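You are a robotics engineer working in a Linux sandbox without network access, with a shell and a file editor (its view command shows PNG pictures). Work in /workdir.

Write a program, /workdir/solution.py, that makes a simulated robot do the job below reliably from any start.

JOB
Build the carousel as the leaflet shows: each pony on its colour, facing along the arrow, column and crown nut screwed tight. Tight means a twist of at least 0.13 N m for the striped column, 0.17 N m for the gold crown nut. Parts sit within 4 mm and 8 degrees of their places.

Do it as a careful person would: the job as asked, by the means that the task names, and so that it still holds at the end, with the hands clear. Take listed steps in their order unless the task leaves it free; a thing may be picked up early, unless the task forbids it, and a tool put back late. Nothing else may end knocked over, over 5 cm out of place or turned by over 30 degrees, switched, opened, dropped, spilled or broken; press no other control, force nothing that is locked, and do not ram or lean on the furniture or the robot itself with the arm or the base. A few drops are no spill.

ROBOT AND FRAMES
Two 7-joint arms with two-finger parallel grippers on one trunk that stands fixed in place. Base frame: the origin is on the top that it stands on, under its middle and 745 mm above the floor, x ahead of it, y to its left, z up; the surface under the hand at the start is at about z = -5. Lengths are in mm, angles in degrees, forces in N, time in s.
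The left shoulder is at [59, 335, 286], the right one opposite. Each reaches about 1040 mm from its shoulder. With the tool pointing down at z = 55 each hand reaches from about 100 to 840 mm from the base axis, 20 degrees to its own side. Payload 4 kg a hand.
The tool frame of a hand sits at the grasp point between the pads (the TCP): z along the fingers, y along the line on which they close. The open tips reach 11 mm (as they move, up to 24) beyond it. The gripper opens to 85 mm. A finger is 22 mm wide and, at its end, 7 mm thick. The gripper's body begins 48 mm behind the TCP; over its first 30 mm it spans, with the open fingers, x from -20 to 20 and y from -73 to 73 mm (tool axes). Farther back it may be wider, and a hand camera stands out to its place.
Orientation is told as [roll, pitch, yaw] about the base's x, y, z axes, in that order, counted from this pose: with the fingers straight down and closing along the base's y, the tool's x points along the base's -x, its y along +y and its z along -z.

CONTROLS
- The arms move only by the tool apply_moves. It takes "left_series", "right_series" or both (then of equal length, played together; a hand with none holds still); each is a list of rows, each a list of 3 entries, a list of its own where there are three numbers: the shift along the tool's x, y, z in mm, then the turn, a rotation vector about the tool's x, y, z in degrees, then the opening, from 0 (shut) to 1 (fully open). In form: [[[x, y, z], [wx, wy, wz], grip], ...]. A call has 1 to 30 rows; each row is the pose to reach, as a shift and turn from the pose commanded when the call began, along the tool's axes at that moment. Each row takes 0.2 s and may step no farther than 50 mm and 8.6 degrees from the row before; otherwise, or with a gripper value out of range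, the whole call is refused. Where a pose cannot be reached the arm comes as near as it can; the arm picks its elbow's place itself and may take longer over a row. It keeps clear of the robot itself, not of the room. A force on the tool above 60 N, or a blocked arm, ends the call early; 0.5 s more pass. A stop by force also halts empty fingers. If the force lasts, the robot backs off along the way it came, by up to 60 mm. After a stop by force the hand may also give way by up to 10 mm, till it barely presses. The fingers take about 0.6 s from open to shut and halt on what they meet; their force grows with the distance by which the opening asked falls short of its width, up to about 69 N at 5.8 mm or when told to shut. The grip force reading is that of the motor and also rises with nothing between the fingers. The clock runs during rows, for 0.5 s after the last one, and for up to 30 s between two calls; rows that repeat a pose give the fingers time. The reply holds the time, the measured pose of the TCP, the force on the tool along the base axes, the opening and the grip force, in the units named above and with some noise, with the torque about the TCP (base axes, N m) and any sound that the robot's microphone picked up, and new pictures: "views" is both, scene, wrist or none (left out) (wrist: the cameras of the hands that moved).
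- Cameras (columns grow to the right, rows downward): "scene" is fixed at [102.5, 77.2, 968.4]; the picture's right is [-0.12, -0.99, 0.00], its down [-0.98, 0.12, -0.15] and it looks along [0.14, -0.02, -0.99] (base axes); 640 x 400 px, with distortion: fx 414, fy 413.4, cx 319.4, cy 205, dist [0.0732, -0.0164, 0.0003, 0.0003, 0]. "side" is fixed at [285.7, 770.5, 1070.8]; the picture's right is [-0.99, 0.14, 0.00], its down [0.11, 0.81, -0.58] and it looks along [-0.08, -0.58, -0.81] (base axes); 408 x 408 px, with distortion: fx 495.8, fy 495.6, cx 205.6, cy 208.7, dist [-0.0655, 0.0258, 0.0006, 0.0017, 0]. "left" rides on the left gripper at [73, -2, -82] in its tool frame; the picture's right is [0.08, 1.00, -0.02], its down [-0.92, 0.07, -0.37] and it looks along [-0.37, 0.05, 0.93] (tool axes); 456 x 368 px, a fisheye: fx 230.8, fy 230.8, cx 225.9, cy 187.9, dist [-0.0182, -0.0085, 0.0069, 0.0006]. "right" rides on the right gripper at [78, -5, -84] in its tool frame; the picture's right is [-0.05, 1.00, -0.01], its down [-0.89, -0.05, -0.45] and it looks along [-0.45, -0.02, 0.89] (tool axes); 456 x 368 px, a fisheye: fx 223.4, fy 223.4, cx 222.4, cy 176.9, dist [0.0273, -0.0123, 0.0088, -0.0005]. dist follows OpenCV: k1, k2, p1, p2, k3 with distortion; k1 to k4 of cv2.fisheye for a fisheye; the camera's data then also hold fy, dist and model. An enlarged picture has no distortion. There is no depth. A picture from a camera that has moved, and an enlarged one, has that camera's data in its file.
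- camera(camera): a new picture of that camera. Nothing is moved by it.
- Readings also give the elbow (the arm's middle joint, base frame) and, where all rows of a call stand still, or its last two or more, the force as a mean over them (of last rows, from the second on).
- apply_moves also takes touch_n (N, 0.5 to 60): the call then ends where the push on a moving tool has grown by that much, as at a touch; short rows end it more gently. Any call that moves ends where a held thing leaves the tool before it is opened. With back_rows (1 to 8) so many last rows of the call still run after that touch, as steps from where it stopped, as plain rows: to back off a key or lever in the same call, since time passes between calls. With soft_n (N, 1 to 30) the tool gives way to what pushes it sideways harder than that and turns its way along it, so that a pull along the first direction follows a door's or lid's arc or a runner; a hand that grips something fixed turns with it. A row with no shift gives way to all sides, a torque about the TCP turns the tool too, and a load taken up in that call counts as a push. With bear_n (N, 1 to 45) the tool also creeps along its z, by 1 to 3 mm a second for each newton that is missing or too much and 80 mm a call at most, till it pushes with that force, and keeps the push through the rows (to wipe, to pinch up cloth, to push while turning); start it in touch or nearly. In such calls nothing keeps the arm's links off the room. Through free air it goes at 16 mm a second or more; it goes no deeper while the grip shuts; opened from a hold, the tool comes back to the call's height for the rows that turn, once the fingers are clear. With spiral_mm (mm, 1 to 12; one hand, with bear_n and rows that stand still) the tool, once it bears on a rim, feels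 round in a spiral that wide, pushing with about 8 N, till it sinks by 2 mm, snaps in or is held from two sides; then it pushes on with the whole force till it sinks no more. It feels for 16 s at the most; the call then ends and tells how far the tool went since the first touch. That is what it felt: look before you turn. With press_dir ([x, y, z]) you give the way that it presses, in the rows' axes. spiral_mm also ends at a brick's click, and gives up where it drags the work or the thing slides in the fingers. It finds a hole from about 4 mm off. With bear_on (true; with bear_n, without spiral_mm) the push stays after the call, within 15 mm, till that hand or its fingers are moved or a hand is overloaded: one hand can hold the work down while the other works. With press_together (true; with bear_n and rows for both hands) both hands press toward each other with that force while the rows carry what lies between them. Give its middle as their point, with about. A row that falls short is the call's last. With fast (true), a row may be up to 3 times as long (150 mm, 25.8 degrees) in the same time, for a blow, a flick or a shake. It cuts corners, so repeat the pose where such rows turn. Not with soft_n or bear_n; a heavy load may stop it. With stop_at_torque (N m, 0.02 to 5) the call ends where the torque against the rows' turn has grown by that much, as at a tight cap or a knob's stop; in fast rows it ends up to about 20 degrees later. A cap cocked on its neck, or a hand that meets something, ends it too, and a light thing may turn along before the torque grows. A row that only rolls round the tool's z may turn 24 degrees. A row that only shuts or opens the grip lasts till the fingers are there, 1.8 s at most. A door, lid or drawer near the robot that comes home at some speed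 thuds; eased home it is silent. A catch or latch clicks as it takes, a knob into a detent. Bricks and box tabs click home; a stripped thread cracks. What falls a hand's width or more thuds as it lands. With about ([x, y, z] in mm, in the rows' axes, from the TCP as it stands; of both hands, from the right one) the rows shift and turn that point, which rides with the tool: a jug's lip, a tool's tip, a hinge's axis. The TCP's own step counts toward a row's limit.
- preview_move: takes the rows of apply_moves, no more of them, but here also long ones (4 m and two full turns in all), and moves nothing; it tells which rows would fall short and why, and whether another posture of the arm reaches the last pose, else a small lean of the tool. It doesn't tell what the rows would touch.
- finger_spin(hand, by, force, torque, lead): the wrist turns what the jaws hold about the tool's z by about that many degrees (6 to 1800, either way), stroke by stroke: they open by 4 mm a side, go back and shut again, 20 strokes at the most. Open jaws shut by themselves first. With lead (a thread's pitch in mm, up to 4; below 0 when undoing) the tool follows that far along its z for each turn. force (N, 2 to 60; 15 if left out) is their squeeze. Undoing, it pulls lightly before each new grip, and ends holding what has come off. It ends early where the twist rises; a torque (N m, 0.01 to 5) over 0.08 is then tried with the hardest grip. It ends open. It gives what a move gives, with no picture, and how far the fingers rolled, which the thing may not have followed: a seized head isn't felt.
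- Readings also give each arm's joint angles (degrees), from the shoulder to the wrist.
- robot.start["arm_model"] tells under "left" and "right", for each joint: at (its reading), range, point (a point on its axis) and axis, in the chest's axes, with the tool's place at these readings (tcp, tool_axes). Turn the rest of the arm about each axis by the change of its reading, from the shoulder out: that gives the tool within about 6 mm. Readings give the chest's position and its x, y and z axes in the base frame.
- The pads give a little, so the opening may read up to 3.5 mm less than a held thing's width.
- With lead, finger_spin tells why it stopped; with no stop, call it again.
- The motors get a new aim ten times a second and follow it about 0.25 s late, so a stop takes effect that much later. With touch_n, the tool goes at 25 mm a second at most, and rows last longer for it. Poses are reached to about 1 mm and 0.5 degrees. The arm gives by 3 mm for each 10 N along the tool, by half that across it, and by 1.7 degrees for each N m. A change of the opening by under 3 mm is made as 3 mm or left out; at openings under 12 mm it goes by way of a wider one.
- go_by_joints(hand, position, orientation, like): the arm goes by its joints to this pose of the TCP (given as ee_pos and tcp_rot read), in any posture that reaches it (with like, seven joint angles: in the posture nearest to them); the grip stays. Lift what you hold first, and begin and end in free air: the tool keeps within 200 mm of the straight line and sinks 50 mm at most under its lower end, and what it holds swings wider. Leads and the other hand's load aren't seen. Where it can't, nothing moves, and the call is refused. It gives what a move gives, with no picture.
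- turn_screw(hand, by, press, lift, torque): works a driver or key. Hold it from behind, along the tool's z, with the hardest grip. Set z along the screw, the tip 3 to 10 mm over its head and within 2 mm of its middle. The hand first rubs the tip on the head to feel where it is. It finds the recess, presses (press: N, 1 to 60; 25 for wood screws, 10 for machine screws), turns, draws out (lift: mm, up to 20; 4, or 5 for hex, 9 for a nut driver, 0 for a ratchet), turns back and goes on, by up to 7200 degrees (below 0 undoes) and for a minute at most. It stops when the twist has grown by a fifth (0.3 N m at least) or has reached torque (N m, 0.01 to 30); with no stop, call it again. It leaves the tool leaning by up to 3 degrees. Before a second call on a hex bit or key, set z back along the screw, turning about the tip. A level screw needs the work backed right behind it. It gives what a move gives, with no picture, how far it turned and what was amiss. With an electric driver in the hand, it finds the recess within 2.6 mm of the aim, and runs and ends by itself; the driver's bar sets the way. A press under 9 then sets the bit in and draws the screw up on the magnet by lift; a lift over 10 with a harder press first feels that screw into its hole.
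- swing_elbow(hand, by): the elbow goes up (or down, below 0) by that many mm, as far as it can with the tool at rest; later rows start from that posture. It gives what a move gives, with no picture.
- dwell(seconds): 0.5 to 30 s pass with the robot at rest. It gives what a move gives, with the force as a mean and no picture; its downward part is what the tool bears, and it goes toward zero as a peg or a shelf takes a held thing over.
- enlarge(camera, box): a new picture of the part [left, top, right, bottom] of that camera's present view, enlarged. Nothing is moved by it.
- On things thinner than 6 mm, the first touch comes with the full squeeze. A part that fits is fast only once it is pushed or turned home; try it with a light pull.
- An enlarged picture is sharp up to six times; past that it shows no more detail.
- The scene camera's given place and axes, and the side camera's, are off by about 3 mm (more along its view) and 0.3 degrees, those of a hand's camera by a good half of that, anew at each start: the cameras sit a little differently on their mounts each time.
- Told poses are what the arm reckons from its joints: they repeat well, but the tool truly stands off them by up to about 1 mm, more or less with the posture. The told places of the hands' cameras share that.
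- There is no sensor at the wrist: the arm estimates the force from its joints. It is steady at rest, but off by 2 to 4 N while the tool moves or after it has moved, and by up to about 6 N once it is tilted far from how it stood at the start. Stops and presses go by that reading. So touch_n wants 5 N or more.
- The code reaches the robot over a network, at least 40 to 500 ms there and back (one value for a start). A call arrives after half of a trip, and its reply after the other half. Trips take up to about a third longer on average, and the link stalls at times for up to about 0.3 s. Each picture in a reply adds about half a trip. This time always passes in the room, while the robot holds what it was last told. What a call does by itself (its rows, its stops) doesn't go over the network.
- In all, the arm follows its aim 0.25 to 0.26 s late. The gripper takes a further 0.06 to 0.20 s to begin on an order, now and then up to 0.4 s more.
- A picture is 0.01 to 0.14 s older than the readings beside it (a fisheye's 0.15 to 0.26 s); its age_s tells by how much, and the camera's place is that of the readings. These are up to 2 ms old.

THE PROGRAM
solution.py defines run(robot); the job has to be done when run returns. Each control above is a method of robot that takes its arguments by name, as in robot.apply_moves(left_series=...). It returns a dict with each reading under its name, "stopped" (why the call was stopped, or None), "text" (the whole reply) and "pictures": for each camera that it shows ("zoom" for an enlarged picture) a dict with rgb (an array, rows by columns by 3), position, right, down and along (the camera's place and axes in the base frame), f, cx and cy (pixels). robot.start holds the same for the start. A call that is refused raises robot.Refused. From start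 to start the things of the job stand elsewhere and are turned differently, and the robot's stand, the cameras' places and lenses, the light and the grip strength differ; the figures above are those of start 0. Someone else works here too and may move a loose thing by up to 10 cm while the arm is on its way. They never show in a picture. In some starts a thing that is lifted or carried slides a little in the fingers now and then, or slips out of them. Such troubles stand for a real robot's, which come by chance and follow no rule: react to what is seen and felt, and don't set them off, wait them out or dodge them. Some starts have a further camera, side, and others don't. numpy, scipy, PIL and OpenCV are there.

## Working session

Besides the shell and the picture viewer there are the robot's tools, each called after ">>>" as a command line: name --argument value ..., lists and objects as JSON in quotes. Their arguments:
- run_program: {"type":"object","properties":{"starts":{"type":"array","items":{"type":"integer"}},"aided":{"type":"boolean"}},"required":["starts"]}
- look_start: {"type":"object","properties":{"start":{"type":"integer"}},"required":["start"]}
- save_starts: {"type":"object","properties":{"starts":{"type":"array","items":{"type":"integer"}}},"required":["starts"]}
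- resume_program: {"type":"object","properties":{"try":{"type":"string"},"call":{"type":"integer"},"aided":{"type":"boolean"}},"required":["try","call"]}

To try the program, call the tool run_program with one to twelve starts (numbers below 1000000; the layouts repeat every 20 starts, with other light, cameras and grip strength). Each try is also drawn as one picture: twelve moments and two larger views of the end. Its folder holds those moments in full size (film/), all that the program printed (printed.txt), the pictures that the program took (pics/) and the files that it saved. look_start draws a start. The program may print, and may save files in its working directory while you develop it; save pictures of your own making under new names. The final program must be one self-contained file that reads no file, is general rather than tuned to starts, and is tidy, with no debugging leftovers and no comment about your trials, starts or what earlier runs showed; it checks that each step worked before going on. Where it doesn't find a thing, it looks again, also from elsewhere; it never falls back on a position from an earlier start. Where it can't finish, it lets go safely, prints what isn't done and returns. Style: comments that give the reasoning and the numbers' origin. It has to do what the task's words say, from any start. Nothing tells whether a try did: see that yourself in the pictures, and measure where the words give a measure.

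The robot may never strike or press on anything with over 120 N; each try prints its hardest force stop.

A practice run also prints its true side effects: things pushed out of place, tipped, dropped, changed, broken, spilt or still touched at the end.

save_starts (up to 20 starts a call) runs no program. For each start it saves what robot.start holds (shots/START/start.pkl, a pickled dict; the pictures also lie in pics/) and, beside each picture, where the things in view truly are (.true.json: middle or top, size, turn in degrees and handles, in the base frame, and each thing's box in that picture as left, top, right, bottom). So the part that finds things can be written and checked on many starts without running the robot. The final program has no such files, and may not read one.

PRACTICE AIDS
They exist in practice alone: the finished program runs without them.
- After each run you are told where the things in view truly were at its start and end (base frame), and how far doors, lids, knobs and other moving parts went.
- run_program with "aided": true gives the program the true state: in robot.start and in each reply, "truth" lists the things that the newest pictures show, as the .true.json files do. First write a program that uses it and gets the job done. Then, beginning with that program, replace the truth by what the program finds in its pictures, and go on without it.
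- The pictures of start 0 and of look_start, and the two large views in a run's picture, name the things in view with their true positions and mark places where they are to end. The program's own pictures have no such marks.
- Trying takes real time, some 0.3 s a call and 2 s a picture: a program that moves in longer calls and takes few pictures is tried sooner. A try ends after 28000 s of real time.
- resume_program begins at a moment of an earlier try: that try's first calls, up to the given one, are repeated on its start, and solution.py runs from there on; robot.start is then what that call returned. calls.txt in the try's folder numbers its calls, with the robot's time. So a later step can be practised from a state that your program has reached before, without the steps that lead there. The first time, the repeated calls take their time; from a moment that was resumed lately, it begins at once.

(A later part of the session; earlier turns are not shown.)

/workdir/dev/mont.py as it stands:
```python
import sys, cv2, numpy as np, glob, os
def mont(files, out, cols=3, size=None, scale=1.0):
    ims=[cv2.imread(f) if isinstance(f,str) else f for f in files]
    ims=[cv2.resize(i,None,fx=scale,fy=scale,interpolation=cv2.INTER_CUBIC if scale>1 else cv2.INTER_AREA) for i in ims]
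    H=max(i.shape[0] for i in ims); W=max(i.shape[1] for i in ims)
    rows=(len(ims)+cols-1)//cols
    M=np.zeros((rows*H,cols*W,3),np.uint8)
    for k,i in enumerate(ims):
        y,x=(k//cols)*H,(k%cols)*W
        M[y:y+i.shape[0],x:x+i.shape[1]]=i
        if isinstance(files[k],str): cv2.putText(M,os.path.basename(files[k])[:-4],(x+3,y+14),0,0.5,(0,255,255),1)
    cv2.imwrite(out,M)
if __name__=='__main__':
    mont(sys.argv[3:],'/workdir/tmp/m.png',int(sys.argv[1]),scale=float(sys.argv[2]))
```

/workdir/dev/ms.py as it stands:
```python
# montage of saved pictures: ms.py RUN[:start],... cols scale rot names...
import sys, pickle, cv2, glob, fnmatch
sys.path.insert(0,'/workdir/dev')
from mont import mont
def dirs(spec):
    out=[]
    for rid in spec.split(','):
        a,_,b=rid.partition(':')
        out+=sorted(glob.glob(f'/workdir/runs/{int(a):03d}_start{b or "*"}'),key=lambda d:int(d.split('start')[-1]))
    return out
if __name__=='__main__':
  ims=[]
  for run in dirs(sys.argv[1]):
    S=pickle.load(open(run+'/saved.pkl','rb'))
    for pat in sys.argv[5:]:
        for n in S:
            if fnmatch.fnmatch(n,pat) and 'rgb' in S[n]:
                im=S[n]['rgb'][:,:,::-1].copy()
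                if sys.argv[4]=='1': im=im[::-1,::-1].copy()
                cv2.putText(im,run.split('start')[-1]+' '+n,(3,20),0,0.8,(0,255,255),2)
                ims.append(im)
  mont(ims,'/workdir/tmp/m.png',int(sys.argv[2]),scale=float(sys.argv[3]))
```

```bash
cd /workdir; cat src/a_geometry.py src/b_shapes.py
```

```text
import dataclasses
import functools
import itertools
import math

import cv2
import numpy as np
from scipy.spatial import ConvexHull
from scipy.spatial.transform import Rotation

X, Y, Z = np.eye(3)


class Setback(Exception):
    """A step did not work; it may be tried again."""


# ---------------------------------------------------------------- geometry
# Poses are 4 x 4 matrices; lengths are in mm and angles in degrees.

def unit(v):
    return np.asarray(v, float) / np.linalg.norm(v, axis=-1, keepdims=True)


def frame(origin=(0, 0, 0), axes=np.eye(3)):
    pose = np.eye(4)
    pose[:3, :3], pose[:3, 3] = axes, origin
    return pose


def shift(x=0.0, y=0.0, z=0.0):
    return frame((x, y, z))


def turn(axis, degrees):
    return frame(axes=Rotation.from_rotvec(unit(axis) * degrees, degrees=True).as_matrix())


def inverse(pose):
    return frame(-pose[:3, :3].T @ pose[:3, 3], pose[:3, :3].T)


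def place(pose, points):
    return np.asarray(points) @ pose[:3, :3].T + pose[:3, 3]


def turn_vector(pose):
    return Rotation.from_matrix(pose[:3, :3]).as_rotvec(degrees=True)


def apart(a, b):
    """Distance and angle between two poses."""
    step = inverse(a) @ b
    return np.linalg.norm(step[:3, 3]), np.linalg.norm(turn_vector(step))


def between(a, b, share):
    step = inverse(a) @ b
    axes = Rotation.from_rotvec(turn_vector(step) * share, degrees=True).as_matrix()
    return a @ frame(step[:3, 3] * share, axes)


def heading(pose):
    return math.degrees(math.atan2(pose[1, 0], pose[0, 0]))


def lean(pose):
    return math.degrees(math.acos(np.clip(pose[2, 2], -1, 1)))


def wrap(degrees, period=360.0):
    return (degrees + period / 2) % period - period / 2


def upright(origin, degrees=0.0):
    return frame(origin) @ turn(Z, degrees)


POINTING_DOWN = turn(Y, 180)    # the tool's axes at roll = pitch = yaw = 0


# ------------------------------------------------------------------ shapes
# A shape is a list of convex pieces, each a colour and its corner points.

class Shape:
    def __init__(self, pieces):
        self.pieces = [(colour, np.array(corners, float)) for colour, corners in pieces]
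        self.colours = np.array([colour for colour, _ in pieces] + ["nothing"])
        self.corners = np.vstack([corners for _, corners in self.pieces])
        self.low, self.high = self.corners.min(0), self.corners.max(0)
        self.middle = (self.low + self.high) / 2
        self.radius = np.linalg.norm(self.corners - self.middle, axis=1).max()
        self.slack = max(1.6, self.radius / 30)    # how far off a rough match may be
        planes, edges, self.owners = [], [], []
        for number, (_, corners) in enumerate(self.pieces):
            hull = ConvexHull(corners)
            planes.append(np.unique(hull.equations.round(6), axis=0))
            normals = hull.equations[:, :3]
            for face, k in itertools.product(range(len(normals)), range(3)):
                other = hull.neighbors[face, k]
                if face < other and normals[face] @ normals[other] < 0.99999:
                    edges.append([*corners[np.delete(hull.simplices[face], k)], normals[face], normals[other]])
                    self.owners.append(number)
        self.edges, self.owners = np.array(edges), np.array(self.owners)
        self.planes = np.vstack(planes).astype(np.float32)
        self.firsts = np.cumsum([0] + [len(p) for p in planes[:-1]])

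    def skin(self):
        """Points a few millimetres apart along all edges."""
        spacing = max(3, self.radius / 50)
        points = np.vstack([np.linspace(a, b, 2 + int(np.linalg.norm(b - a) / spacing)) for a, b, _, _ in self.edges])
        return points[np.unique(np.round(points / spacing), axis=0, return_index=True)[1]]

    def hit(self, eye, points):
        """The piece (-1: none) that each ray from the eye meets first, and at what share of the way to its point."""
        slope = (points - eye).astype(np.float32) @ self.planes[:, :3].T + np.float32(1e-9)
        share = -(self.planes @ np.r_[eye, 1].astype(np.float32)) / slope
        enters = np.maximum.reduceat(np.where(slope < 0, share, 0), self.firsts, axis=1)
        leaves = np.minimum.reduceat(np.where(slope > 0, share, np.inf), self.firsts, axis=1)
        enters[(enters >= leaves) | (enters <= 0)] = np.inf
        return np.where(np.isfinite(enters.min(1)), enters.argmin(1), -1), enters.min(1)

    def gap(self, points, enough):
        """About how far the nearest of the points lies outside the shape, but no more than enough."""
        points = points[((points > self.low - enough) & (points < self.high + enough)).all(1)]
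        heights = points.astype(np.float32) @ self.planes[:, :3].T + self.planes[:, 3]
        return np.maximum.reduceat(heights, self.firsts, axis=1).min(initial=enough)

    def outline(self, eye, spacing, finest):
        """Points on the borders of colour that the eye sees, with their outward normals and inner colours."""
        a, b, n1, n2 = self.edges.transpose(1, 0, 2)
        rim = np.flatnonzero(np.sum((eye - a) * n1, 1) * np.sum((eye - a) * n2, 1) < 0)
        ends = np.r_[0, np.cumsum(np.linalg.norm(np.cross(b - a, unit(a - eye))[rim], axis=1))]
        share, index = np.modf(np.interp(np.arange(spacing / 2, ends[-1], spacing), ends, np.arange(len(ends))))
        index = rim[index.astype(int)]
        points = a[index] + share[:, None] * (b - a)[index]
        normals = unit(np.cross((b - a)[index], points - eye))
        normals *= np.sign(np.sum(normals * (n1 + n2)[index], 1))[:, None]
        deeper, inner, outer = (self.hit(eye, points + side * normals)[0] for side in (-finest, -0.3, 0.3))
        colours = self.colours[inner]
        seen = (inner == self.owners[index]) & (colours == self.colours[deeper]) & (colours != self.colours[outer])
        return points[seen], normals[seen], colours[seen]


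def block(xs, ys, zs):
    return list(itertools.product(xs, ys, zs))


def lathe(profile, angles=range(0, 360, 15)):
    """A profile of (radius, z) swept about z."""
    return [(r * math.cos(a), r * math.sin(a), z) for r, z in profile for a in np.radians(angles)]


def plate(outline, half):
    """An outline of (x, z) with a half thickness along y."""
    return [(x, y, z) for x, z in outline for y in (-half, half)]


def tip_reach(opening):
    """How far the fingertips lie beyond the TCP: they swing on 57.5 mm links, from 11 mm open to 24 mm shut."""
    return math.sqrt(57.5**2 - (opening / 2 - 5.7)**2) - 33


@functools.lru_cache(maxsize=None)
def gripper_shape(opening):
    """The hand in its tool frame; the first two pieces are the pads, the last is the camera."""
    y, z = opening / 2, tip_reach(opening)
    finger = [(11, [(y, z), (y + 7.5, z), (y + 7.5, z - 37.5), (y, z - 37.5)]),
              (8, [(y + 7, z - 5), (y + 13, z - 11), (y + 16, z - 38), (y + 7, z - 38)]),
              (14, [(y + 14, z - 34), (y + 32, z - 47), (60 + y / 3, -55 - y / 2), (60 + y / 4, -94), (25, -94)]),
              (20, [(y + 1, z - 39), (y + 14, z - 39), (y + 15, z - 48), (20, -84), (6, -78)])]
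    pieces = [[(x, side * v, w) for v, w in outline for x in (-half, half)]
              for half, outline in finger for side in (-1, 1)]
    pieces += [block((-31, 31), (-22, 22), [-63]) + block((-32, 32), (-43, 43), (-78, -105)),
               lathe([(39, -100), (46, -145), (46, -330)], range(0, 360, 30)),
               block((-54, -34), (-22, 22), (-122, -86)),
               block((0, 80), (-48, 48), (-168, -142)),
               block((30, 100), (-22, 22), (-125, -86))]
    return Shape([("black", piece) for piece in pieces])


def pads_shape():
    """The fully open pads in detail, with their rounded tips."""
    tip = [(side * (6.2 + 4.7 * math.cos(a)), 6.2 + 4.7 * math.sin(a))
           for side in (-1, 1) for a in np.radians([0, 30, 60, 90])]
    pad = np.array(plate(tip + [(-10.9, -26.5), (10.9, -26.5)], 3.3))
    return Shape([("black", pad + side * 45.5 * Y) for side in (-1, 1)])


# The kit's parts at their nominal size (platform 160 mm across, column 130 mm
# high), as measured in enlarged pictures. Each has its origin under its axis.

PONY_COLOURS = ("teal", "purple", "pink", "yellow")    # in the leaflet's order
SOCKETS = {colour: turn(Z, angle) @ shift(x=53) @ turn(Z, 90)    # x runs along the arrow
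           for colour, angle in zip(PONY_COLOURS, (0, 90, 270, 180))}


def platform_shape():
    around = range(0, 360, 6)
    arrow = [(x, y, z) for x, y in [(-20, -12), (-20, 12), (12, -12), (12, 12), (30, 0)] for z in (0, 0.1)]
    pieces = [("red", lathe([(80.1, -19.5), (80.1, -2.5)], around)),
              ("wood", lathe([(80, -2.5), (80, -0.6), (79.4, 0)], around)),
              ("gold", lathe([(5, 0), (5, 6.7), (3.4, 11.3)]))]
    for colour, socket in SOCKETS.items():
        pieces += [(colour, place(socket, arrow)), ("black", place(socket, block((-4.2, 4.2), (-4.2, 4.2), (0.1, 0.2))))]
    return Shape(pieces)


def column_shape():
    bands = itertools.pairwise([13, 21.2, 26.2, 35.4, 40.4, 49.5, 54.5, 63.7, 68.7, 74.2])
    return Shape([("gold", lathe([(15, 0), (15, 8), (12, 13)])),
                  *[(colour, lathe([(12, low), (12, high)]))
                    for colour, (low, high) in zip(itertools.cycle(("white", "red")), bands)],
                  ("gold", lathe([(12, 74.2), (15, 81.5), (14, 82.7)])),
                  ("gold", lathe([(4.7, 82.7), (4.7, 126.5), (3.4, 130)]))])


def pony_shape(colour):
    coat = [[(-18.7, 59.1), (-16.2, 61.6), (9, 61.6), (16.6, 52.9), (16.7, 49.2), (11.4, 45.6), (-11.1, 45.6),
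             (-18.9, 48.4)],
            [(-18.9, 48.4), (-23.7, 33.7), (-19.2, 32.2), (-11.1, 45.6)],
            [(11.4, 45.6), (20.8, 32.9), (24.6, 35.2), (16.7, 49.2)],
            [(9, 61.6), (12.2, 74), (19.6, 67.2), (16.6, 52.9)],
            [(12.2, 74), (17.7, 77.9), (30.3, 68.8), (27.7, 64), (19.6, 67.2)]]
    hair = [[(4.3, 61.8), (7.9, 75.3), (13.5, 81.6), (15.9, 78.8), (8.1, 61.3)],
            [(-18.5, 59.9), (-24.8, 60.5), (-29, 49.4), (-27.7, 48.3), (-21.2, 53.4)]]
    return Shape([("gold", block((-4, 4), (-4, 4), (0, 20.2))),
                  ("gold", lathe([(2.5, 20.2), (2.5, 96), (1.7, 97)], range(0, 360, 30))),
                  ("gold", plate([(-8.3, 52.6), (2.4, 52.6), (3.5, 61.9), (-9.7, 61.9)], 6)),
                  *[(colour, plate(outline, 5.4)) for outline in coat],
                  *[("white", plate(outline, 2.7)) for outline in hair]])


def canopy_shape():
    sectors = [(colour, lathe([(0, 0), (79.5, 0), (79.5, 10.2), (15.8, 29), (0, 29)], np.linspace(a, a + 30, 5)))
               for colour, a in zip(itertools.cycle(("white", "red")), range(0, 360, 30))]
    return Shape(sectors + [("red", lathe([(15.8, 29), (15.8, 44.8)])), ("black", lathe([(5.3, 44.8), (5.3, 44.9)]))])


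def nut_shape():
    return Shape([("gold", lathe([(12.6, 0), (13.7, 2.6), (13.7, 14.9), (10, 23.2), (4.5, 32)])),
                  ("black", lathe([(3.2, 32), (3.2, 32.1)])), ("black", lathe([(5.2, -0.1), (5.2, 0)]))])


def pennant_shape():
    knob = [(6 * math.sin(a), 53 + 6 * math.cos(a)) for a in np.radians(range(0, 181, 30))]
    return Shape([("white", lathe([(2.6, 0), (3, 1), (3, 48)], range(0, 360, 30))), ("blue", lathe(knob, range(0, 360, 30))),
                  ("blue", plate([(2.5, 29.5), (2.5, 47.1), (29.8, 38.8)], 1.1))])


PONY_STANDS = [shift(x, y) for x in (-270, -170) for y in (-75, 10)]


def board_shape():
    """The board's green top, in which its origin lies, with its rim, the stands and the column's dowel."""
    return Shape([("wood", block((-330, 330), (-140, 140), (-5.6, -0.1))),
                  ("green", block((-325, 325), (-135, 135), (-0.1, 0))),
                  *[("wood", place(stand, block((-17, 17), (-17, 17), (0, 13.5)))) for stand in PONY_STANDS],
                  ("wood", place(shift(-220, 90), block((-15, 15), (-15, 15), (0, 13.5)))),
                  ("wood", place(shift(150, -85), lathe([(4, 0), (4, 13.5)], range(0, 360, 45))))])


def surroundings_shape():
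    """In the board's frame: the table, the leaning leaflet, and the table's ends, where other things stand."""
    pieces = [block((-700, 700), (-600, 500), (-60, -5.7)),
              block((-520, 520), (180, 400), [-5]) + block((-520, 520), (300, 400), [275]),
              block((-700, -430), (-150, 400), (0, 215)), block((410, 700), (-400, 400), (0, 215)),
              block((365, 410), (-90, 150), (-5, 25))]
    return Shape([("wood", piece) for piece in pieces])


def trunk_shape():
    """In the base frame: the camera mast with its foot, and the arms' bases."""
    around = range(0, 360, 30)
    pieces = [lathe([(50, -15), (50, 70)], around), block((-110, 75), (-27, 27), (60, 135)),
              lathe([(18, 135), (60, 900)], around),
              *[np.add(lathe([(56, -15), (56, 350)], around), (59, side * 335, 0)) for side in (-1, 1)]]
    return Shape([("black", piece) for piece in pieces])
```

```bash
cd /workdir; cat src/c_vision.py
```

```text
# ------------------------------------------------------------------ vision

class Thing:
    """A shape at a pose; size holds its scale factors along its own axes."""

    def __init__(self, name, shape, pose=None, size=(1.0, 1.0, 1.0)):
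        self.name, self.shape, self.pose, self.size = name, shape, pose, np.asarray(size)

    def at(self, pose):
        return Thing(self.name, self.shape, pose, self.size)

    def to_base(self, points):
        return place(self.pose, points * self.size)

    def to_own(self, points):
        return place(inverse(self.pose), points) / self.size

    @property
    def middle(self):
        return self.to_base(self.shape.middle)

    def surround(self, margin):
        """Points that frame the thing with a margin."""
        corners = self.to_base(self.shape.corners)
        return np.vstack([corners + margin * way for way in (X, -X, Y, -Y)])

    def clearance(self, others, enough):
        """About how far the thing is from the nearest of the others, but no more than enough."""
        gap = enough
        for other in others:
            if gap > 0 and np.linalg.norm(other.middle - self.middle) < 1.1 * (self.shape.radius + other.shape.radius) + gap:
                for a, b in ((self, other), (other, self)):
                    gap = min(gap, a.shape.gap(a.to_own(b.to_base(b.shape.skin)), max(gap, 0)))
        return gap

    def hides(self, eye, points):
        return self.shape.hit(self.to_own(eye), self.to_own(points))[1] < 0.995

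    def outline(self, view, spacing, others=()):
        """The shape's outline in the base frame, as far as the view shows it."""
        points, normals, colours = self.shape.outline(self.to_own(view.eye), spacing, 3 * view.grain(self.middle))
        points, normals = self.to_base(points), unit(normals / self.size) @ self.pose[:3, :3].T
        seen = view.shows(points)
        for other in [*view.hands, *others]:
            if seen.any():
                seen[seen] = ~other.hides(view.eye, points[seen])
        return points[seen], normals[seen], colours[seen], len(points)


def camera_pose(picture):
    return frame(picture["position"], np.c_[picture["right"], picture["down"], picture["along"]])


class View:
    """An enlarged picture, which is a plain pinhole picture."""

    def __init__(self, picture, offset=(0, 0, 0), hands=()):
        self.rgb = cv2.GaussianBlur(picture["rgb"].astype(np.float32), (0, 0), 0.8)
        self.pose = frame(offset) @ camera_pose(picture)
        self.eye = self.pose[:3, 3]
        self.focal, self.centre = picture["f"], np.array([picture["cx"], picture["cy"]])
        self.hands = hands

    def pixels(self, points):
        local = place(inverse(self.pose), points)
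        return self.centre + self.focal * local[..., :2] / np.maximum(local[..., 2:], 1)

    def shows(self, points):
        pixels = self.pixels(points)
        return ((pixels > 3) & (pixels < np.array(self.rgb.shape[1::-1]) - 4)).all(-1)

    def colour_at(self, points):
        return cv2.remap(self.rgb, self.pixels(points).astype(np.float32), None, cv2.INTER_LINEAR,
                         borderMode=cv2.BORDER_REPLICATE)

    def on_plane(self, pixels, height):
        """Where the rays through these pixels reach that height."""
        rays = np.c_[(pixels - self.centre) / self.focal, np.ones(len(pixels))] @ self.pose[:3, :3].T
        return self.eye + rays * (height - self.eye[2]) / np.minimum(rays[:, 2:], -0.01)

    def grain(self, point):
        """The size of a pixel at this point."""
        return place(inverse(self.pose), point)[2] / self.focal


# Each colour as log(red / green) and log(blue / green), which shading leaves
# alone, counted from white under the room's warm light.
WHITE = (0.05, -0.12)
HUES = {"blue": (-0.38, 0.45), "gold": (0.2, -0.66), "green": (-0.17, -0.17), "pink": (0.38, 0.15),
        "purple": (0.24, 0.42), "red": (0.75, 0.05), "teal": (-0.58, -0.05), "white": (0.02, -0.03),
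        "wood": (0.11, -0.21), "yellow": (0.16, -0.75)}


def likeness(rgb, colour):
    """How much each pixel looks like the colour, from 0 to 1. Cameras differ most in how strong a hue comes out."""
    if colour == "black":
        return 1 / (1 + (rgb.mean(-1) / 100)**4)
    r, g, b = np.moveaxis(np.log(rgb + 10), -1, 0)
    red, blue = r - g - WHITE[0], b - g - WHITE[1]
    usual = math.hypot(*HUES[colour])
    along = (red * HUES[colour][0] + blue * HUES[colour][1]) / usual
    across = (red * HUES[colour][1] - blue * HUES[colour][0]) / usual
    nearest = np.clip(along, 0.8 * usual, 2.5 * usual)
    return 1 / (1 + (((along - nearest)**2 + across**2) / (0.16 + 0.15 * nearest)**2)**2)


def edge_evidence(inner, outer, deeper, colours):
    """Evidence, from 0 to 1, of a border between two pixels with the row's colour inside it.

    A change of hue counts more than one of brightness, which a shadow makes too.
    """
    r, g, b = np.moveaxis((inner - outer) / (inner + outer + 24), -1, 0)
    contrast = 4 * (r * r + g * g + b * b) - 11 / 9 * (r + g + b)**2
    alike = np.zeros(contrast.shape)
    for colour in set(colours):
        alike[colours == colour] = likeness(deeper[colours == colour], colour)
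    return contrast / (contrast + 0.06**2) * (0.1 + 0.9 * alike)


def edges_across(view, points, normals, colours, reach):
    """Offsets along the normals, and for each point and offset the evidence (0 to 1) that its border lies there."""
    step = max(view.grain(points.mean(0)), reach / 25)
    count = math.ceil(reach / step) + 3
    offsets = step * np.arange(-count, count + 1)
    rgb = view.colour_at(points[:, None] + offsets[:, None] * normals[:, None])
    change = np.linalg.norm(rgb[:, 1:-3] - rgb[:, 3:-1], axis=-1)
    before, here, after = change[:, :-2], change[:, 1:-1], change[:, 2:]
    peak = (here > before) & (here >= after)
    exact = offsets[3:-3] + step * peak * (after - before) / np.maximum(2 * (2 * here - before - after), 1e-6)
    return exact, peak * edge_evidence(rgb[:, 1:-5], rgb[:, 5:-1], rgb[:, :-6], colours)


def fit(thing, views, spread, others=(), about=None, reach=6.0, size_spread=(0, 0)):
    """Moves a thing till its outline lies on the views' edges. Returns it, and the share of the outline that does.

    spread tells how far the pose may be off: three shifts and three turns, in the frame about.
    """
    if about is None:
        about = frame(thing.middle)
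    spread = np.r_[spread[:3], np.radians(spread[3:]), size_spread]
    first, state, match = thing, np.zeros(8), 0.0
    for blur in np.geomspace(reach / 2, 0.3, 7):
        rows, whole = [], 0
        for view in views:
            points, normals, colours, count = thing.outline(view, 1.5, others)
            whole += max(len(points), 0.4 * count)
            if len(points):
                lever, normal = place(inverse(about), points), normals @ about[:3, :3]
                grow = thing.to_own(points) * (normals @ thing.pose[:3, :3])
                slopes = np.c_[normal, np.cross(lever, normal), grow[:, :2].sum(1), grow[:, 2]] * spread
                width = max(blur, 0.7 * view.grain(points.mean(0)))
                rows.append((slopes, width, *edges_across(view, points, normals, colours, 3 * width + 1)))
        step = np.zeros(8)
        for _ in range(8):
            stiffness, pull, match = np.eye(8), -state.copy(), 0.0
            for slopes, width, offsets, evidence in rows:
                near = evidence * np.exp(-0.5 * ((offsets - (slopes @ step)[:, None]) / width)**2)
                weights, aims = near.max(1), offsets[np.arange(len(near)), near.argmax(1)]
                match += weights.sum() / whole
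                weighted = slopes.T * weights / (4 * width**2)
                stiffness, pull = stiffness + weighted @ slopes, pull + weighted @ aims
            step = np.linalg.solve(stiffness, pull)
        state += step
        change = state * spread
        move = frame(change[:3], Rotation.from_rotvec(change[3:6]).as_matrix())
        thing = Thing(first.name, first.shape, about @ move @ inverse(about) @ first.pose, first.size + change[[6, 6, 7]])
    return thing, match


def grid(step, *counts):
    """Shifts on a grid, so many steps to either side along each axis."""
    return step * np.array(list(itertools.product(*[range(-n, n + 1) for n in counts])), float)


def rough_match(view, outline, shifts, slack):
    """For each shift, the share of an outline that comes within slack of an edge."""
    points, normals, colours, count = outline
    if not len(points):
        return np.zeros(len(shifts))
    inner, outer = (view.colour_at((points + side * normals)[:, None] + shifts) for side in (-slack, slack))
    return edge_evidence(inner, outer, inner, colours).sum(0) / max(len(points), 0.6 * count)


def align(thing, views, shifts, others=()):
    """The thing moved by whichever of the shifts suits the views best."""
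    slack = thing.shape.slack
    match = sum(rough_match(view, thing.outline(view, 2 * slack, others), shifts, slack) for view in views)
    return thing.at(frame(shifts[match.argmax()]) @ thing.pose)


def colour_spots(view, colour, radius):
    """Pixels around which edges of this colour run in several directions, with their strengths.

    Straight borders and wood grain, which run one way only, do not count.
    """
    logs = np.log(view.rgb + 10)
    dx, dy = (cv2.Sobel(logs, -1, *order, scale=0.25) for order in ((1, 0), (0, 1)))
    tensor = np.stack([np.sum(a * b, -1) for a, b in ((dx, dx), (dy, dy), (dx, dy))])
    tensor *= cv2.dilate(likeness(view.rgb, colour), np.ones((3, 3))) / (tensor[0] + tensor[1] + 0.15**2)
    blur = 0.7 * radius / view.grain(view.on_plane(np.array([view.rgb.shape[1::-1]]) / 2, 0)[0])
    xx, yy, xy = (cv2.GaussianBlur(layer, (0, 0), blur) for layer in tensor)
    strength = xx + yy - np.hypot(xx - yy, 2 * xy)
    rows, columns = np.nonzero((strength == cv2.dilate(strength, np.ones((9, 9)))) & (strength > 0.003))
    return np.c_[columns, rows], strength[rows, columns]


def match_at(thing, view, pixel, colour, rests, others=(), size_spread=(0, 0)):
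    """Tries a thing in each of its resting poses with its piece of that colour at the pixel. Returns the best fit."""
    slack, tried = thing.shape.slack, []
    shifts = grid(1.4 * slack, 5, 5, 0)
    anchor = np.vstack([corners for name, corners in thing.shape.pieces if name == colour]).mean(0)
    for rest in rests:
        mark = thing.at(rest).to_base(anchor)
        guess = thing.at(frame(view.on_plane(pixel[None], mark[2])[0] - mark) @ rest)
        match = rough_match(view, guess.outline(view, 3 * slack), shifts, slack)
        tried.append((match.max(), guess.at(frame(shifts[match.argmax()]) @ guess.pose)))
    tried.sort(key=lambda entry: -entry[0])
    return max((fit(guess, [view], [4, 4, 4, 4, 4, 6], others, reach=4 * slack, size_spread=size_spread)
                for _, guess in tried[:4]), key=lambda entry: entry[1])
```

```bash
cd /workdir; cat src/d_arm.py src/e_kit.py
```

```text
# -------------------------------------------------------------------- arms

OPEN = 85.0      # the gripper's full opening
TOUCH = 7.0      # N; the force reading wanders by up to 4 N in motion


class Chain:
    """An arm's kinematics: a ball joint at the shoulder, a hinge at the elbow and a ball joint at the wrist."""

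    def __init__(self, start, side):
        model = start["arm_model"][side]
        link = frame(start["chest position"], np.array(start["chest axes"]).T)
        self.points, self.axes = [], []    # with all joints at zero, where the arm points straight up
        for point, axis, angle in zip(np.array(model["point"]), model["axis"], model["at"]):
            self.points.append(place(link, point))
            self.axes.append(unit(link[:3, :3] @ axis))
            link = link @ frame(point) @ turn(axis, -angle) @ frame(-point)
        self.tool = link @ frame(model["tcp"], Rotation.from_matrix(np.array(model["tool_axes"]).T).as_matrix())
        self.low, self.high = np.array(model["range"]).T
        self.signs = np.sign(np.sum(self.axes, axis=1))
        self.shoulder = np.r_[self.points[0][:2], self.points[1][2]]
        self.upper, self.fore, self.hand = np.diff([p[2] for p in self.points[1::2]] + [self.tool[2, 3]])

    def forward(self, joints):
        link = np.eye(4)
        for point, axis, angle in zip(self.points, self.axes, joints):
            link = link @ frame(point) @ turn(axis, angle) @ frame(-point)
        return link @ self.tool

    def posture(self, pose):
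        """Joint angles for a tool pose, elbow up, and a strain that grows near the joints' limits (inf: no way)."""
        reach = place(pose, -self.hand * Z) - self.shoulder
        span = np.linalg.norm(reach)
        cosine = (span**2 - self.upper**2 - self.fore**2) / (2 * self.upper * self.fore)
        if abs(cosine) >= 1:
            return None, math.inf
        bend, ahead = math.acos(cosine), reach / span
        foot = (span**2 + self.upper**2 - self.fore**2) / (2 * span)
        swing = np.arange(-30.0, 31.0, 10.0)    # of the elbow about the line from shoulder to wrist
        out = Rotation.from_rotvec(np.outer(swing, ahead), degrees=True).apply(unit(Z - ahead[2] * ahead))
        along = (foot * ahead + math.sqrt(self.upper**2 - foot**2) * out) / self.upper
        hinge = np.cross(out, ahead)
        shoulder = np.stack([np.cross(hinge, along), hinge, along], -1)
        forearm = shoulder @ Rotation.from_rotvec(bend * Y).as_matrix()
        wrist = forearm.transpose(0, 2, 1) @ pose[:3, :3] @ self.tool[:3, :3].T

        def zyz(m, sign):
            return np.c_[np.arctan2(sign * m[:, 1, 2], sign * m[:, 0, 2]), sign * np.arccos(m[:, 2, 2].clip(-1, 1)),
                         np.arctan2(sign * m[:, 2, 1], -sign * m[:, 2, 0])]

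        joints = self.signs * np.degrees(np.c_[zyz(shoulder, np.where(shoulder[:, 2, 0] < 0, 1, -1)),
                                               np.full(len(swing), bend), zyz(wrist, 1)])
        # Room to the limits, in units of what the short moves around a pose may use up.
        room = np.minimum(joints - self.low, self.high - joints) / [15, 10, 15, 3, 15, 6, 12]
        strain = np.where(room.min(1) > 1, np.maximum(0, 3 - room).sum(1) + np.abs(swing) / 10, math.inf)
        return joints[strain.argmin()], strain.min()


def enlarge(robot, camera, lens, pose, points):
    """An enlarged picture of the points, by a camera with this lens at this pose; None if they are out of view."""
    local = place(inverse(pose), points)
    across = np.hypot(local[:, 0], local[:, 1]) + 1e-9
    angle = np.arctan2(across, local[:, 2]).clip(0, 1.4)
    radius = angle if lens.get("model") == "fisheye" else np.tan(angle)
    radius = radius * (1 + lens["dist"][0] * radius**2) if "dist" in lens else radius
    pixels = [lens["cx"], lens["cy"]] + lens["f"] * local[:, :2] * (radius / across)[:, None]
    limit = np.array(lens["rgb"].shape[1::-1])
    middle, half = (pixels.max(0) + pixels.min(0)) / 2, np.maximum(np.ptp(pixels, axis=0), limit[0] / 7) / 2
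    low, high = np.clip([middle - half, middle + half], 0, limit).round().astype(int)
    if min(high - low) < 25:
        return None
    return robot.enlarge(camera=camera, box=[*low.tolist(), *high.tolist()])["pictures"]["zoom"]


class Arm:
    def __init__(self, robot, side):
        self.robot, self.side = robot, side
        self.chain = Chain(robot.start, side)
        self.read(robot.start)
        self.opening = OPEN
        self.lens = robot.start["pictures"][side]
        self.mount = inverse(self.pose) @ camera_pose(self.lens)
        self.mount_error, self.mount_match = np.zeros(3), 0.0
        self.load = None    # the thing in the fingers, with its pose in the tool frame

    def read(self, reply):
        axes = Rotation.from_euler("xyz", reply[f"{self.side}_tcp_rot"], degrees=True).as_matrix()
        self.pose = frame(reply[f"{self.side}_ee_pos"], axes) @ POINTING_DOWN
        self.width = reply[f"{self.side}_grip_width"]
        self.joints = np.array(reply[f"{self.side}_joint angles"])
        self.force = np.array(reply[f"{self.side}_wrist_force"])
        self.twist = reply[f"{self.side}_ft_torque"][2]

    def command(self, control, **arguments):
        """Runs a control; returns why it was stopped, if it was."""
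        reply = control(**arguments)
        self.read(reply)
        return reply["stopped"]

    def hand(self, pose=None, opening=None):
        return Thing("hand", gripper_shape(round(self.width if opening is None else opening)),
                     self.pose if pose is None else pose)

    def play(self, poses, **options):
        steps = [inverse(self.pose) @ pose for pose in poses]
        rows = [[step[:3, 3].tolist(), turn_vector(step).tolist(), self.opening / OPEN] for step in steps]
        return self.command(self.robot.apply_moves, **{f"{self.side}_series": rows}, **options)

    def slide(self, goal, stride=25.0, **options):
        """Moves in a straight line, by at most stride mm a row."""
        far, angle = apart(self.pose, goal)
        count = min(30, max(1, math.ceil(far / stride), math.ceil(angle / 8)))
        return self.play([between(self.pose, goal, (k + 1) / count) for k in range(count)], **options)

    def creep(self, goal):
        """Goes to a pose and takes up what the joints' friction leaves over."""
        for _ in range(4):
            stopped = self.slide(goal, 5)
            if stopped or apart(self.pose, goal)[0] < 0.2:
                break
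        return stopped

    def swing(self, goal, joints):
        angles = Rotation.from_matrix((goal @ POINTING_DOWN)[:3, :3]).as_euler("xyz", degrees=True)
        return self.command(self.robot.go_by_joints, hand=self.side, position=goal[:3, 3].tolist(),
                            orientation=angles.tolist(), like=joints.tolist())

    def set_fingers(self, opening):
        if opening != self.opening:
            self.opening = min(opening, OPEN)
            self.play([self.pose])

    def relax(self):
        """Takes a push off the work, so that the tool does not sink when the fingers open (it gives 0.3 mm a N)."""
        for _ in range(3):
            if self.force[2] > 3:
                self.play([shift(z=0.3 * self.force[2]) @ self.pose])

    def look(self, points):
        """A view of these points. The pause lets the arm come to rest, as a picture is up to 0.26 s old."""
        self.command(self.robot.dwell, seconds=0.5)
        picture = enlarge(self.robot, self.side, self.lens, self.pose @ self.mount, points)
        if picture is None:
            raise Setback(f"the {self.side} camera does not see the place")
        return View(picture, self.pose[:3, :3] @ self.mount_error, [self.hand()])

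    def calibrate(self):
        """Finds how far the camera sits off its told place, from where it sees the open fingertips."""
        pads = Thing("pads", pads_shape(), self.pose)
        views = [self.look(place(self.pose, block((-16, 16), (side * 36, side * 55), (-18, 16)))) for side in (-1, 1)]
        for view in views:
            view.hands = [Thing("links", Shape(gripper_shape(OPEN).pieces[2:]), self.pose)]
        seen, match = fit(align(pads, views, grid(1, 4, 4, 4)), views, [2, 2, 2, 0, 0, 0], reach=4)
        if match > max(self.mount_match, 0.55):
            self.mount_error, self.mount_match = self.mount_error - (inverse(pads.pose) @ seen.pose)[:3, 3], match


# --------------------------------------------------------------------- kit

@dataclasses.dataclass
class Grip:
    """The fingers close across a part's axis."""
    height: float          # of the point on the axis that is held
    width: float           # of the part there
    bite: float            # how far the fingertips reach beyond that point
    gape: float = 16.0     # how much wider than the part they open
    aside: float = 0.0     # how far the point lies off the pads' middle
    over: float = 0.0      # how far the hand stays off the axis, so that the tips clear the floor

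    def tool_pose(self, size, azimuth=0.0, tilt=0.0, spin=0.0):
        """The tool in the part's frame. With no tilt it comes from the part's top; it tilts towards the azimuth."""
        return (shift(z=self.height * size[2]) @ turn(Z, azimuth) @ shift(x=self.over) @ turn(Y, tilt) @ POINTING_DOWN
                @ shift(-self.aside, 0, self.bite - tip_reach(self.width)) @ turn(Z, spin))


@dataclasses.dataclass
class Kind:
    shape: Shape
    colour: str                   # by which it is sought
    patch: float                  # radius of the patch of that colour
    period: float = 360.0         # it looks the same after this turn about its axis; 0 if it is round
    tilts: tuple = ()             # in which it can lie
    top_grip: Grip = None         # when it stands
    side_grips: tuple = ()        # when it lies


def pony_kind(colour):
    return Kind(pony_shape(colour), colour, 25, 360, (90, -90), Grip(87, 5, 3.5, 10),
                (Grip(90, 5, 4.7, 8, 6.2, 1),))


KINDS = {"board": Kind(board_shape(), "green", 300),
         "platform": Kind(platform_shape(), "teal", 22),
         "canopy": Kind(canopy_shape(), "red", 60, 60, (), Grip(37, 31.6, 6)),
         "column": Kind(column_shape(), "gold", 18, 0, (90,), Grip(92, 9.4, 4), (Grip(62, 24, 10),)),
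         **{f"{colour} pony": pony_kind(colour) for colour in PONY_COLOURS},
         "nut": Kind(nut_shape(), "gold", 16, 0, (90, 115), Grip(11, 27, 5), (Grip(13, 27, 8, 12),)),
         "pennant": Kind(pennant_shape(), "blue", 15, 360, (87, -87), Grip(53, 12, 6),
                         (Grip(22, 6, 4.7, 7, 6.2, 1.5),))}
PARTS = [name for name in KINDS if name != "board"]
```

```bash
cd /workdir; cat src/f_bench.py; cat dev/lib.py
```

```text
# --------------------------------------------------------------- workplace

LIKELY, SURE = 0.42, 0.62    # shares of an outline: the true part reaches 0.6 to 0.9, look-alikes mostly under 0.45
FLAT = [6, 6, 0.3, 0, 0, 5]  # a fit's freedom for a thing that can only have slid on its floor


class Bench:
    """Where things are, and the looking and travelling that goes with knowing it."""

    def __init__(self, robot):
        self.robot = robot
        self.arms = [Arm(robot, side) for side in ("left", "right")]
        self.parked = set()
        self.size = np.ones(3)
        self.poses = {}    # of the things that are not in a hand
        self.built = ["platform"]
        self.trunk = Thing("trunk", trunk_shape(), np.eye(4))
        self.surroundings = surroundings_shape()

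    def thing(self, name, pose=None):
        return Thing(name, KINDS[name].shape, self.poses.get(name) if pose is None else pose, self.size)

    def others(self, *names):
        """All that can be in the way of a hand or a look, but for the named things."""
        if "board" not in self.poses:    # till then, all below the hands' starting height
            return [self.trunk, Thing("unknown", Shape([("wood", block((100, 900), (-700, 700), (0, 215)))]), np.eye(4))]
        things = [self.thing(name) for name in self.poses if name not in names]
        if "board" not in names:
            things.append(Thing("board", self.surroundings, self.poses["board"], self.size))
        # The floor is known to 1.5 mm, and a fingertip may touch it.
        return [self.trunk] + [t.at(shift(z=-1.5) @ t.pose) if t.name == "board" else t for t in things]

    # Travelling.

    def room(self, arm, pose, enough):
        """The clearance of a hand and its load at a pose."""
        bodies = [arm.hand(pose)] + ([arm.load.at(pose @ arm.load.pose)] if arm.load else [])
        return min(body.clearance(self.others(), enough) for body in bodies)

    def route(self, arm, goal):
        """The lowest clear way to a pose: straight up, across by the joints, and straight down."""
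        for height in np.arange(min(arm.pose[2, 3], goal[2, 3]), 480, 30):
            ends = [shift(z=max(0, height - pose[2, 3])) @ pose for pose in (arm.pose, goal)]
            (first, first_strain), (last, strain) = (arm.chain.posture(end) for end in ends)
            if strain == math.inf:
                continue
            if first_strain == math.inf or np.abs(first - arm.joints).max() > 90:
                first = arm.joints
            joints = np.linspace(first, last, 3 + int(np.abs(last - first).max() / 12 + apart(*ends)[0] / 40))
            way = [arm.chain.forward(angles) for angles in joints]
            for pose, z in zip(way, np.linspace(ends[0][2, 3], ends[1][2, 3], len(way))):
                pose[2, 3] = z
            if all(self.room(arm, pose, 15) >= 15 for pose in way):
                return ends, joints
        raise Setback(f"no clear way for the {arm.side} hand")

    def travel(self, arm, goal):
        self.park(*[other for other in self.arms if other is not arm])
        self.parked.discard(arm)
        self.transit(arm, goal)

    def transit(self, arm, goal):
        far, angle = apart(arm.pose, goal)
        if far < 160 and angle < 25 and all(self.room(arm, between(arm.pose, goal, share), 5) >= 5
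                                            for share in np.linspace(0.1, 0.9, 6)):
            return self.insist(arm.slide(goal))
        (first, last), joints = self.route(arm, goal)
        if apart(arm.pose, first)[0] > 1:
            self.insist(arm.slide(first))
        self.insist(arm.swing(last, joints[-1]))
        if apart(last, goal)[0] > 1:
            self.insist(arm.slide(goal))

    @staticmethod
    def insist(stopped):
        if stopped:
            raise Setback(stopped)

    def park(self, *arms):
        """Takes arms out to their sides, clear of each other and of the scene camera's view."""
        for arm in arms:
            if arm not in self.parked:
                side = np.sign(arm.chain.shoulder[1])
                self.transit(arm, upright((200, 572 * side, 380), 150 * side) @ POINTING_DOWN)
                self.parked.add(arm)

    # Finding things roughly.

    def scene_view(self, points):
        lens = self.robot.start["pictures"]["scene"]
        picture = enlarge(self.robot, "scene", lens, camera_pose(lens), points)
        return [View(picture)] if picture else []

    def vantage(self, target, height, offsets, marks=(), name=None):
        """An arm, and poses that bring its camera that high over the target, and aside by each of the offsets."""
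        options = []
        for arm, yaw, rise in itertools.product(self.arms, range(0, 360, 30), (0, 50, 100)):
            hand = turn(Z, yaw) @ POINTING_DOWN
            poses = [frame(target + (height + rise) * Z) @ hand @ frame((0.15 * height, offset, 0) - arm.mount[:3, 3])
                     for offset in offsets]
            cost = (max(arm.chain.posture(pose)[1] for pose in poses) + rise / 15 + apart(arm.pose, hand)[1] / 90
                    + 2 * (arm in self.parked) - np.sign(arm.chain.shoulder[1]) * target[1] / 60)
            if cost < math.inf:
                options.append((cost, arm, poses))
        best = (math.inf,)
        for cost, arm, poses in sorted(options, key=lambda option: option[0]):
            if cost < best[0] and all(arm.hand(pose, OPEN).clearance(self.others(), 25) >= 25 for pose in poses):
                for pose in poses if len(marks) else ():
                    hidden = [other.hides((pose @ arm.mount)[:3, 3], marks) for other in self.others(name, "board")]
                    cost += 15 * np.any(hidden, axis=0).mean()
                best = min(best, (cost, arm, poses), key=lambda option: option[0])
        if best[0] == math.inf:
            raise Setback("no hand can look there")
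        return best[1], sorted(best[2], key=lambda pose: apart(best[1].pose, pose)[0])

    def sweep(self, near):
        """Batches of views of the whole workplace: the scene camera's, then the hands', from near this point outwards."""
        board = self.poses.get("board", upright((300, 0, 0), -90))
        self.park(*self.arms)
        yield [view for x, y in itertools.product((-260, 0, 260), (-190, 40))
               for view in self.scene_view(place(board, block((x - 185, x + 185), (y - 165, y + 165), [20])))]
        stations = place(board, block((-300, -150, 0, 150, 300), (-220, -70, 80), [0]))
        for station in sorted(stations, key=lambda point: np.linalg.norm(point - near)):
            try:
                arm, (pose,) = self.vantage(station, 340, [0])
                self.travel(arm, pose)
                arm.set_fingers(OPEN)
                yield [arm.look(station + block((-125, 125), (-125, 125), [40]))]
            except Setback:
                continue

    def resting_poses(self, name, tilts):
        kind, poses = KINDS[name], []
        floor = self.poses["board"][2, 3] if "board" in self.poses else 0
        for tilt in tilts:
            low = self.thing(name, turn(X, tilt)).to_base(kind.shape.corners)[:, 2].min()
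            yaws = np.arange(0, 360 if tilt else max(kind.period, 1), np.clip(480 / kind.shape.radius, 3, 15))
            poses += [upright((0, 0, floor - low), yaw) @ turn(X, tilt) for yaw in yaws]
        return poses

    def spot(self, name, views, wrong=()):
        """The best match for a part in these views, and how good it is. Places found wrong before are left out."""
        kind, spots = KINDS[name], []
        others = self.others(*(self.built if name in self.built else [name])) if "board" in self.poses else []
        board = self.poses.get("board", upright((300, 0, 0), -90))
        for view in views:
            pixels, strengths = colour_spots(view, kind.colour, kind.patch)
            points = view.on_plane(pixels, board[2, 3] + 16)
            x, y, _ = place(inverse(board), points).T
            strengths *= (np.abs(x) < 460) & (y > -380) & (y < 200)
            for other in others:    # there the colour is more likely the other thing's own
                strengths[other.hides(view.eye, points)] *= 0.2
            spots += [(strength, pixel, view) for strength, pixel in zip(strengths, pixels) if strength > 0]
        best = (None, 0.0)
        for _, pixel, view in sorted(spots, key=lambda entry: -entry[0])[:4 + len(views)]:
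            found = match_at(self.thing(name), view, pixel, kind.colour, self.resting_poses(name, (0, *kind.tilts)),
                             others, (0, 0) if others else (0.04, 0))
            if found[1] > best[1] and all(np.linalg.norm(found[0].middle - point) > 20 for point in wrong):
                best = found
            if best[1] > 0.72:
                break
        return best

    def survey(self):
        """Finds the platform, the board under it and all parts, to a few millimetres."""
        matches = dict.fromkeys(PARTS, 0.0)
        for views in self.sweep(np.array([300, 250, 0])):
            if "board" not in self.poses and not self.spot_board(views):
                continue
            for name in PARTS:
                if matches[name] < SURE:
                    thing, match = self.spot(name, views)
                    if match > max(matches[name], LIKELY):
                        self.poses[name], matches[name] = thing.pose, match
            if min(matches.values()) > 0.5:
                return
        if "platform" not in self.poses:
            raise Setback("the platform is not to be seen")

    def spot_board(self, views):
        platform, match = self.spot("platform", views)
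        if match < LIKELY:
            return False
        self.size = platform.size
        # The platform is set out on the board, its teal arrow to the right.
        guesses = [self.thing("board", platform.pose @ upright((0, 20, -23.5), yaw)) for yaw in (0, -5, 5)]
        board, _ = max((fit(align(guess, views, grid(12, 9, 9, 0)), views, [10, 10, 0.5, 0, 0, 3], reach=20,
                            size_spread=(0.01, 0)) for guess in guesses), key=lambda entry: entry[1])
        self.poses["board"] = board.pose
        return True

    # Measuring them.

    def note(self, thing):
        """Records where a thing was seen; what is built moves as one."""
        if thing.name in self.built:
            move = thing.pose @ inverse(self.poses[thing.name])
            self.poses.update({name: move @ self.poses[name] for name in self.built})
        self.poses[thing.name] = thing.pose

    def measure(self, guess):
        """Measures a part in two close views, 120 mm apart. Tells whether it is there."""
        name, others = guess.name, self.others(guess.name)
        corners = guess.to_base(guess.shape.corners)
        arm, poses = self.vantage(guess.middle, 165 + np.ptp(corners[:, 2]) / 2, (-60, 60), corners[::5], name)
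        views = []
        for pose in poses:
            self.travel(arm, pose)
            arm.set_fingers(OPEN)
            if arm.mount_match < 0.65:
                arm.calibrate()
            views.append(arm.look(guess.surround(25)))
        # The kit's width is taken from its widest part, its height from its tallest.
        size_spread = (0.02 * (name == "platform" and len(self.built) == 1), 0.05 * (name == "column"))
        thing = align(guess, views, grid(1.4 * guess.shape.slack, 5, 5, 4), others)
        thing, match = self.refine(thing, views, others, size_spread)
        for view in views:
            if match < SURE + 0.1 and (other := self.spot(name, [view])[0]):    # it may lie otherwise
                ray = unit(other.middle - view.eye)
                other = align(other, views, np.outer(np.arange(-70, 30, 1.5), ray), others)
                thing, match = max((thing, match), self.refine(other, views, others, size_spread), key=lambda e: e[1])
        if match < SURE:
            return False
        self.size = thing.size
        self.note(thing)
        board, match = fit(self.thing("board"), views, [3, 3, 3, 0, 0, 0.3], self.others("board"), frame(thing.middle), 10)
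        if name == "platform":
            board.pose[2, 3] = thing.pose[2, 3] - 23.5 * self.size[2]
        self.poses["board"] = board.pose
        return True

    def refine(self, thing, views, others, size_spread):
        tilt = 0 if thing.name in self.built else 8
        for reach in (8, 3):
            thing, match = fit(thing, views, [5, 5, 5, tilt, tilt, 8], others, reach=reach, size_spread=size_spread)
        return thing, match

    def locate(self, name):
        """Measures a part where it was last seen, or else searches for it."""
        last = self.poses.get(name)
        if last is not None and self.measure(self.thing(name)):
            return self.thing(name)
        near, wrong = (self.poses["platform"] if last is None else last)[:3, 3], []
        nearby = [[arm.look(near + block((-130, 130), (-130, 130), [0]))] for arm in self.arms if arm not in self.parked]
        for views in itertools.chain(nearby, self.sweep(near)):
            guess, match = self.spot(name, views, wrong)
            if match > LIKELY:
                self.note(guess)
                if self.measure(guess):
                    return self.thing(name)
                wrong.append(guess.middle)
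        raise Setback(f"the {name} is not to be found")
import os; os.environ["OMP_NUM_THREADS"]=os.environ["OPENBLAS_NUM_THREADS"]="1"
import sys,glob,pickle,time,json
sys.path.insert(0,'/workdir/dev')
from mont import mont
from ms import dirs
for _f in sorted(glob.glob('/workdir/src/*.py')): exec(compile(open(_f).read(),_f,'exec'))
np.set_printoptions(precision=2,suppress=True,linewidth=200)
def data(spec='9,10'):
    return {int(d.split('start')[-1]):pickle.load(open(d+'/saved.pkl','rb')) for d in dirs(spec)}
def TR(S,key):
    for p in S.values():
        for t in p.get('truth') or p.get('readings',{}).get('truth',[]):
            if key in t['name']: return t
def sizes(S):
    sx=TR(S,'board')['size'][0]/660; sz=TR(S,'column')['size'][2]/130
    return np.array([sx,sx,sz])
def mkview(p,off=(0,0,0)):
    if p.get('tool') is None: return View(p)
    return View(p,p['tool'][:3,:3]@np.array(off,float),[Thing('hand',gripper_shape(round(p['width'])),p['tool'])])
def overlay(view,things,text='',k=2,others=(),gain=1.0,spacing=1.0):
    im=cv2.resize(np.clip(view.rgb[:,:,::-1]*gain,0,255).astype(np.uint8),None,fx=k,fy=k,interpolation=cv2.INTER_CUBIC)
    for th in things:
        P,N,col,_=th.outline(view,spacing,[o for o in others if o.name!=th.name])
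        if not len(P): continue
        w=max(0.3,0.7*view.grain(P.mean(0))); off,ev=edges_across(view,P,N,col,3*w+1); E=(ev*np.exp(-0.5*(off/w)**2)).max(1)
        for (u,v),e in zip((view.pixels(P)+0.5)*k-0.5,E):
            cv2.circle(im,(int(u*8),int(v*8)),8,(255,255,0) if e>0.5 else (0,0,255),-1,cv2.LINE_AA,3)
    cv2.putText(im,text,(3,int(12*k)),0,0.45*k,(0,255,255),max(1,int(k)))
    return im
def truepose(S,key,shape):
    t=TR(S,key); sz=sizes(S)
    mid=(shape.corners.min(0)+shape.corners.max(0))/2*sz
    return upright(t['centre'],t['yaw'])@frame(-mid)
```

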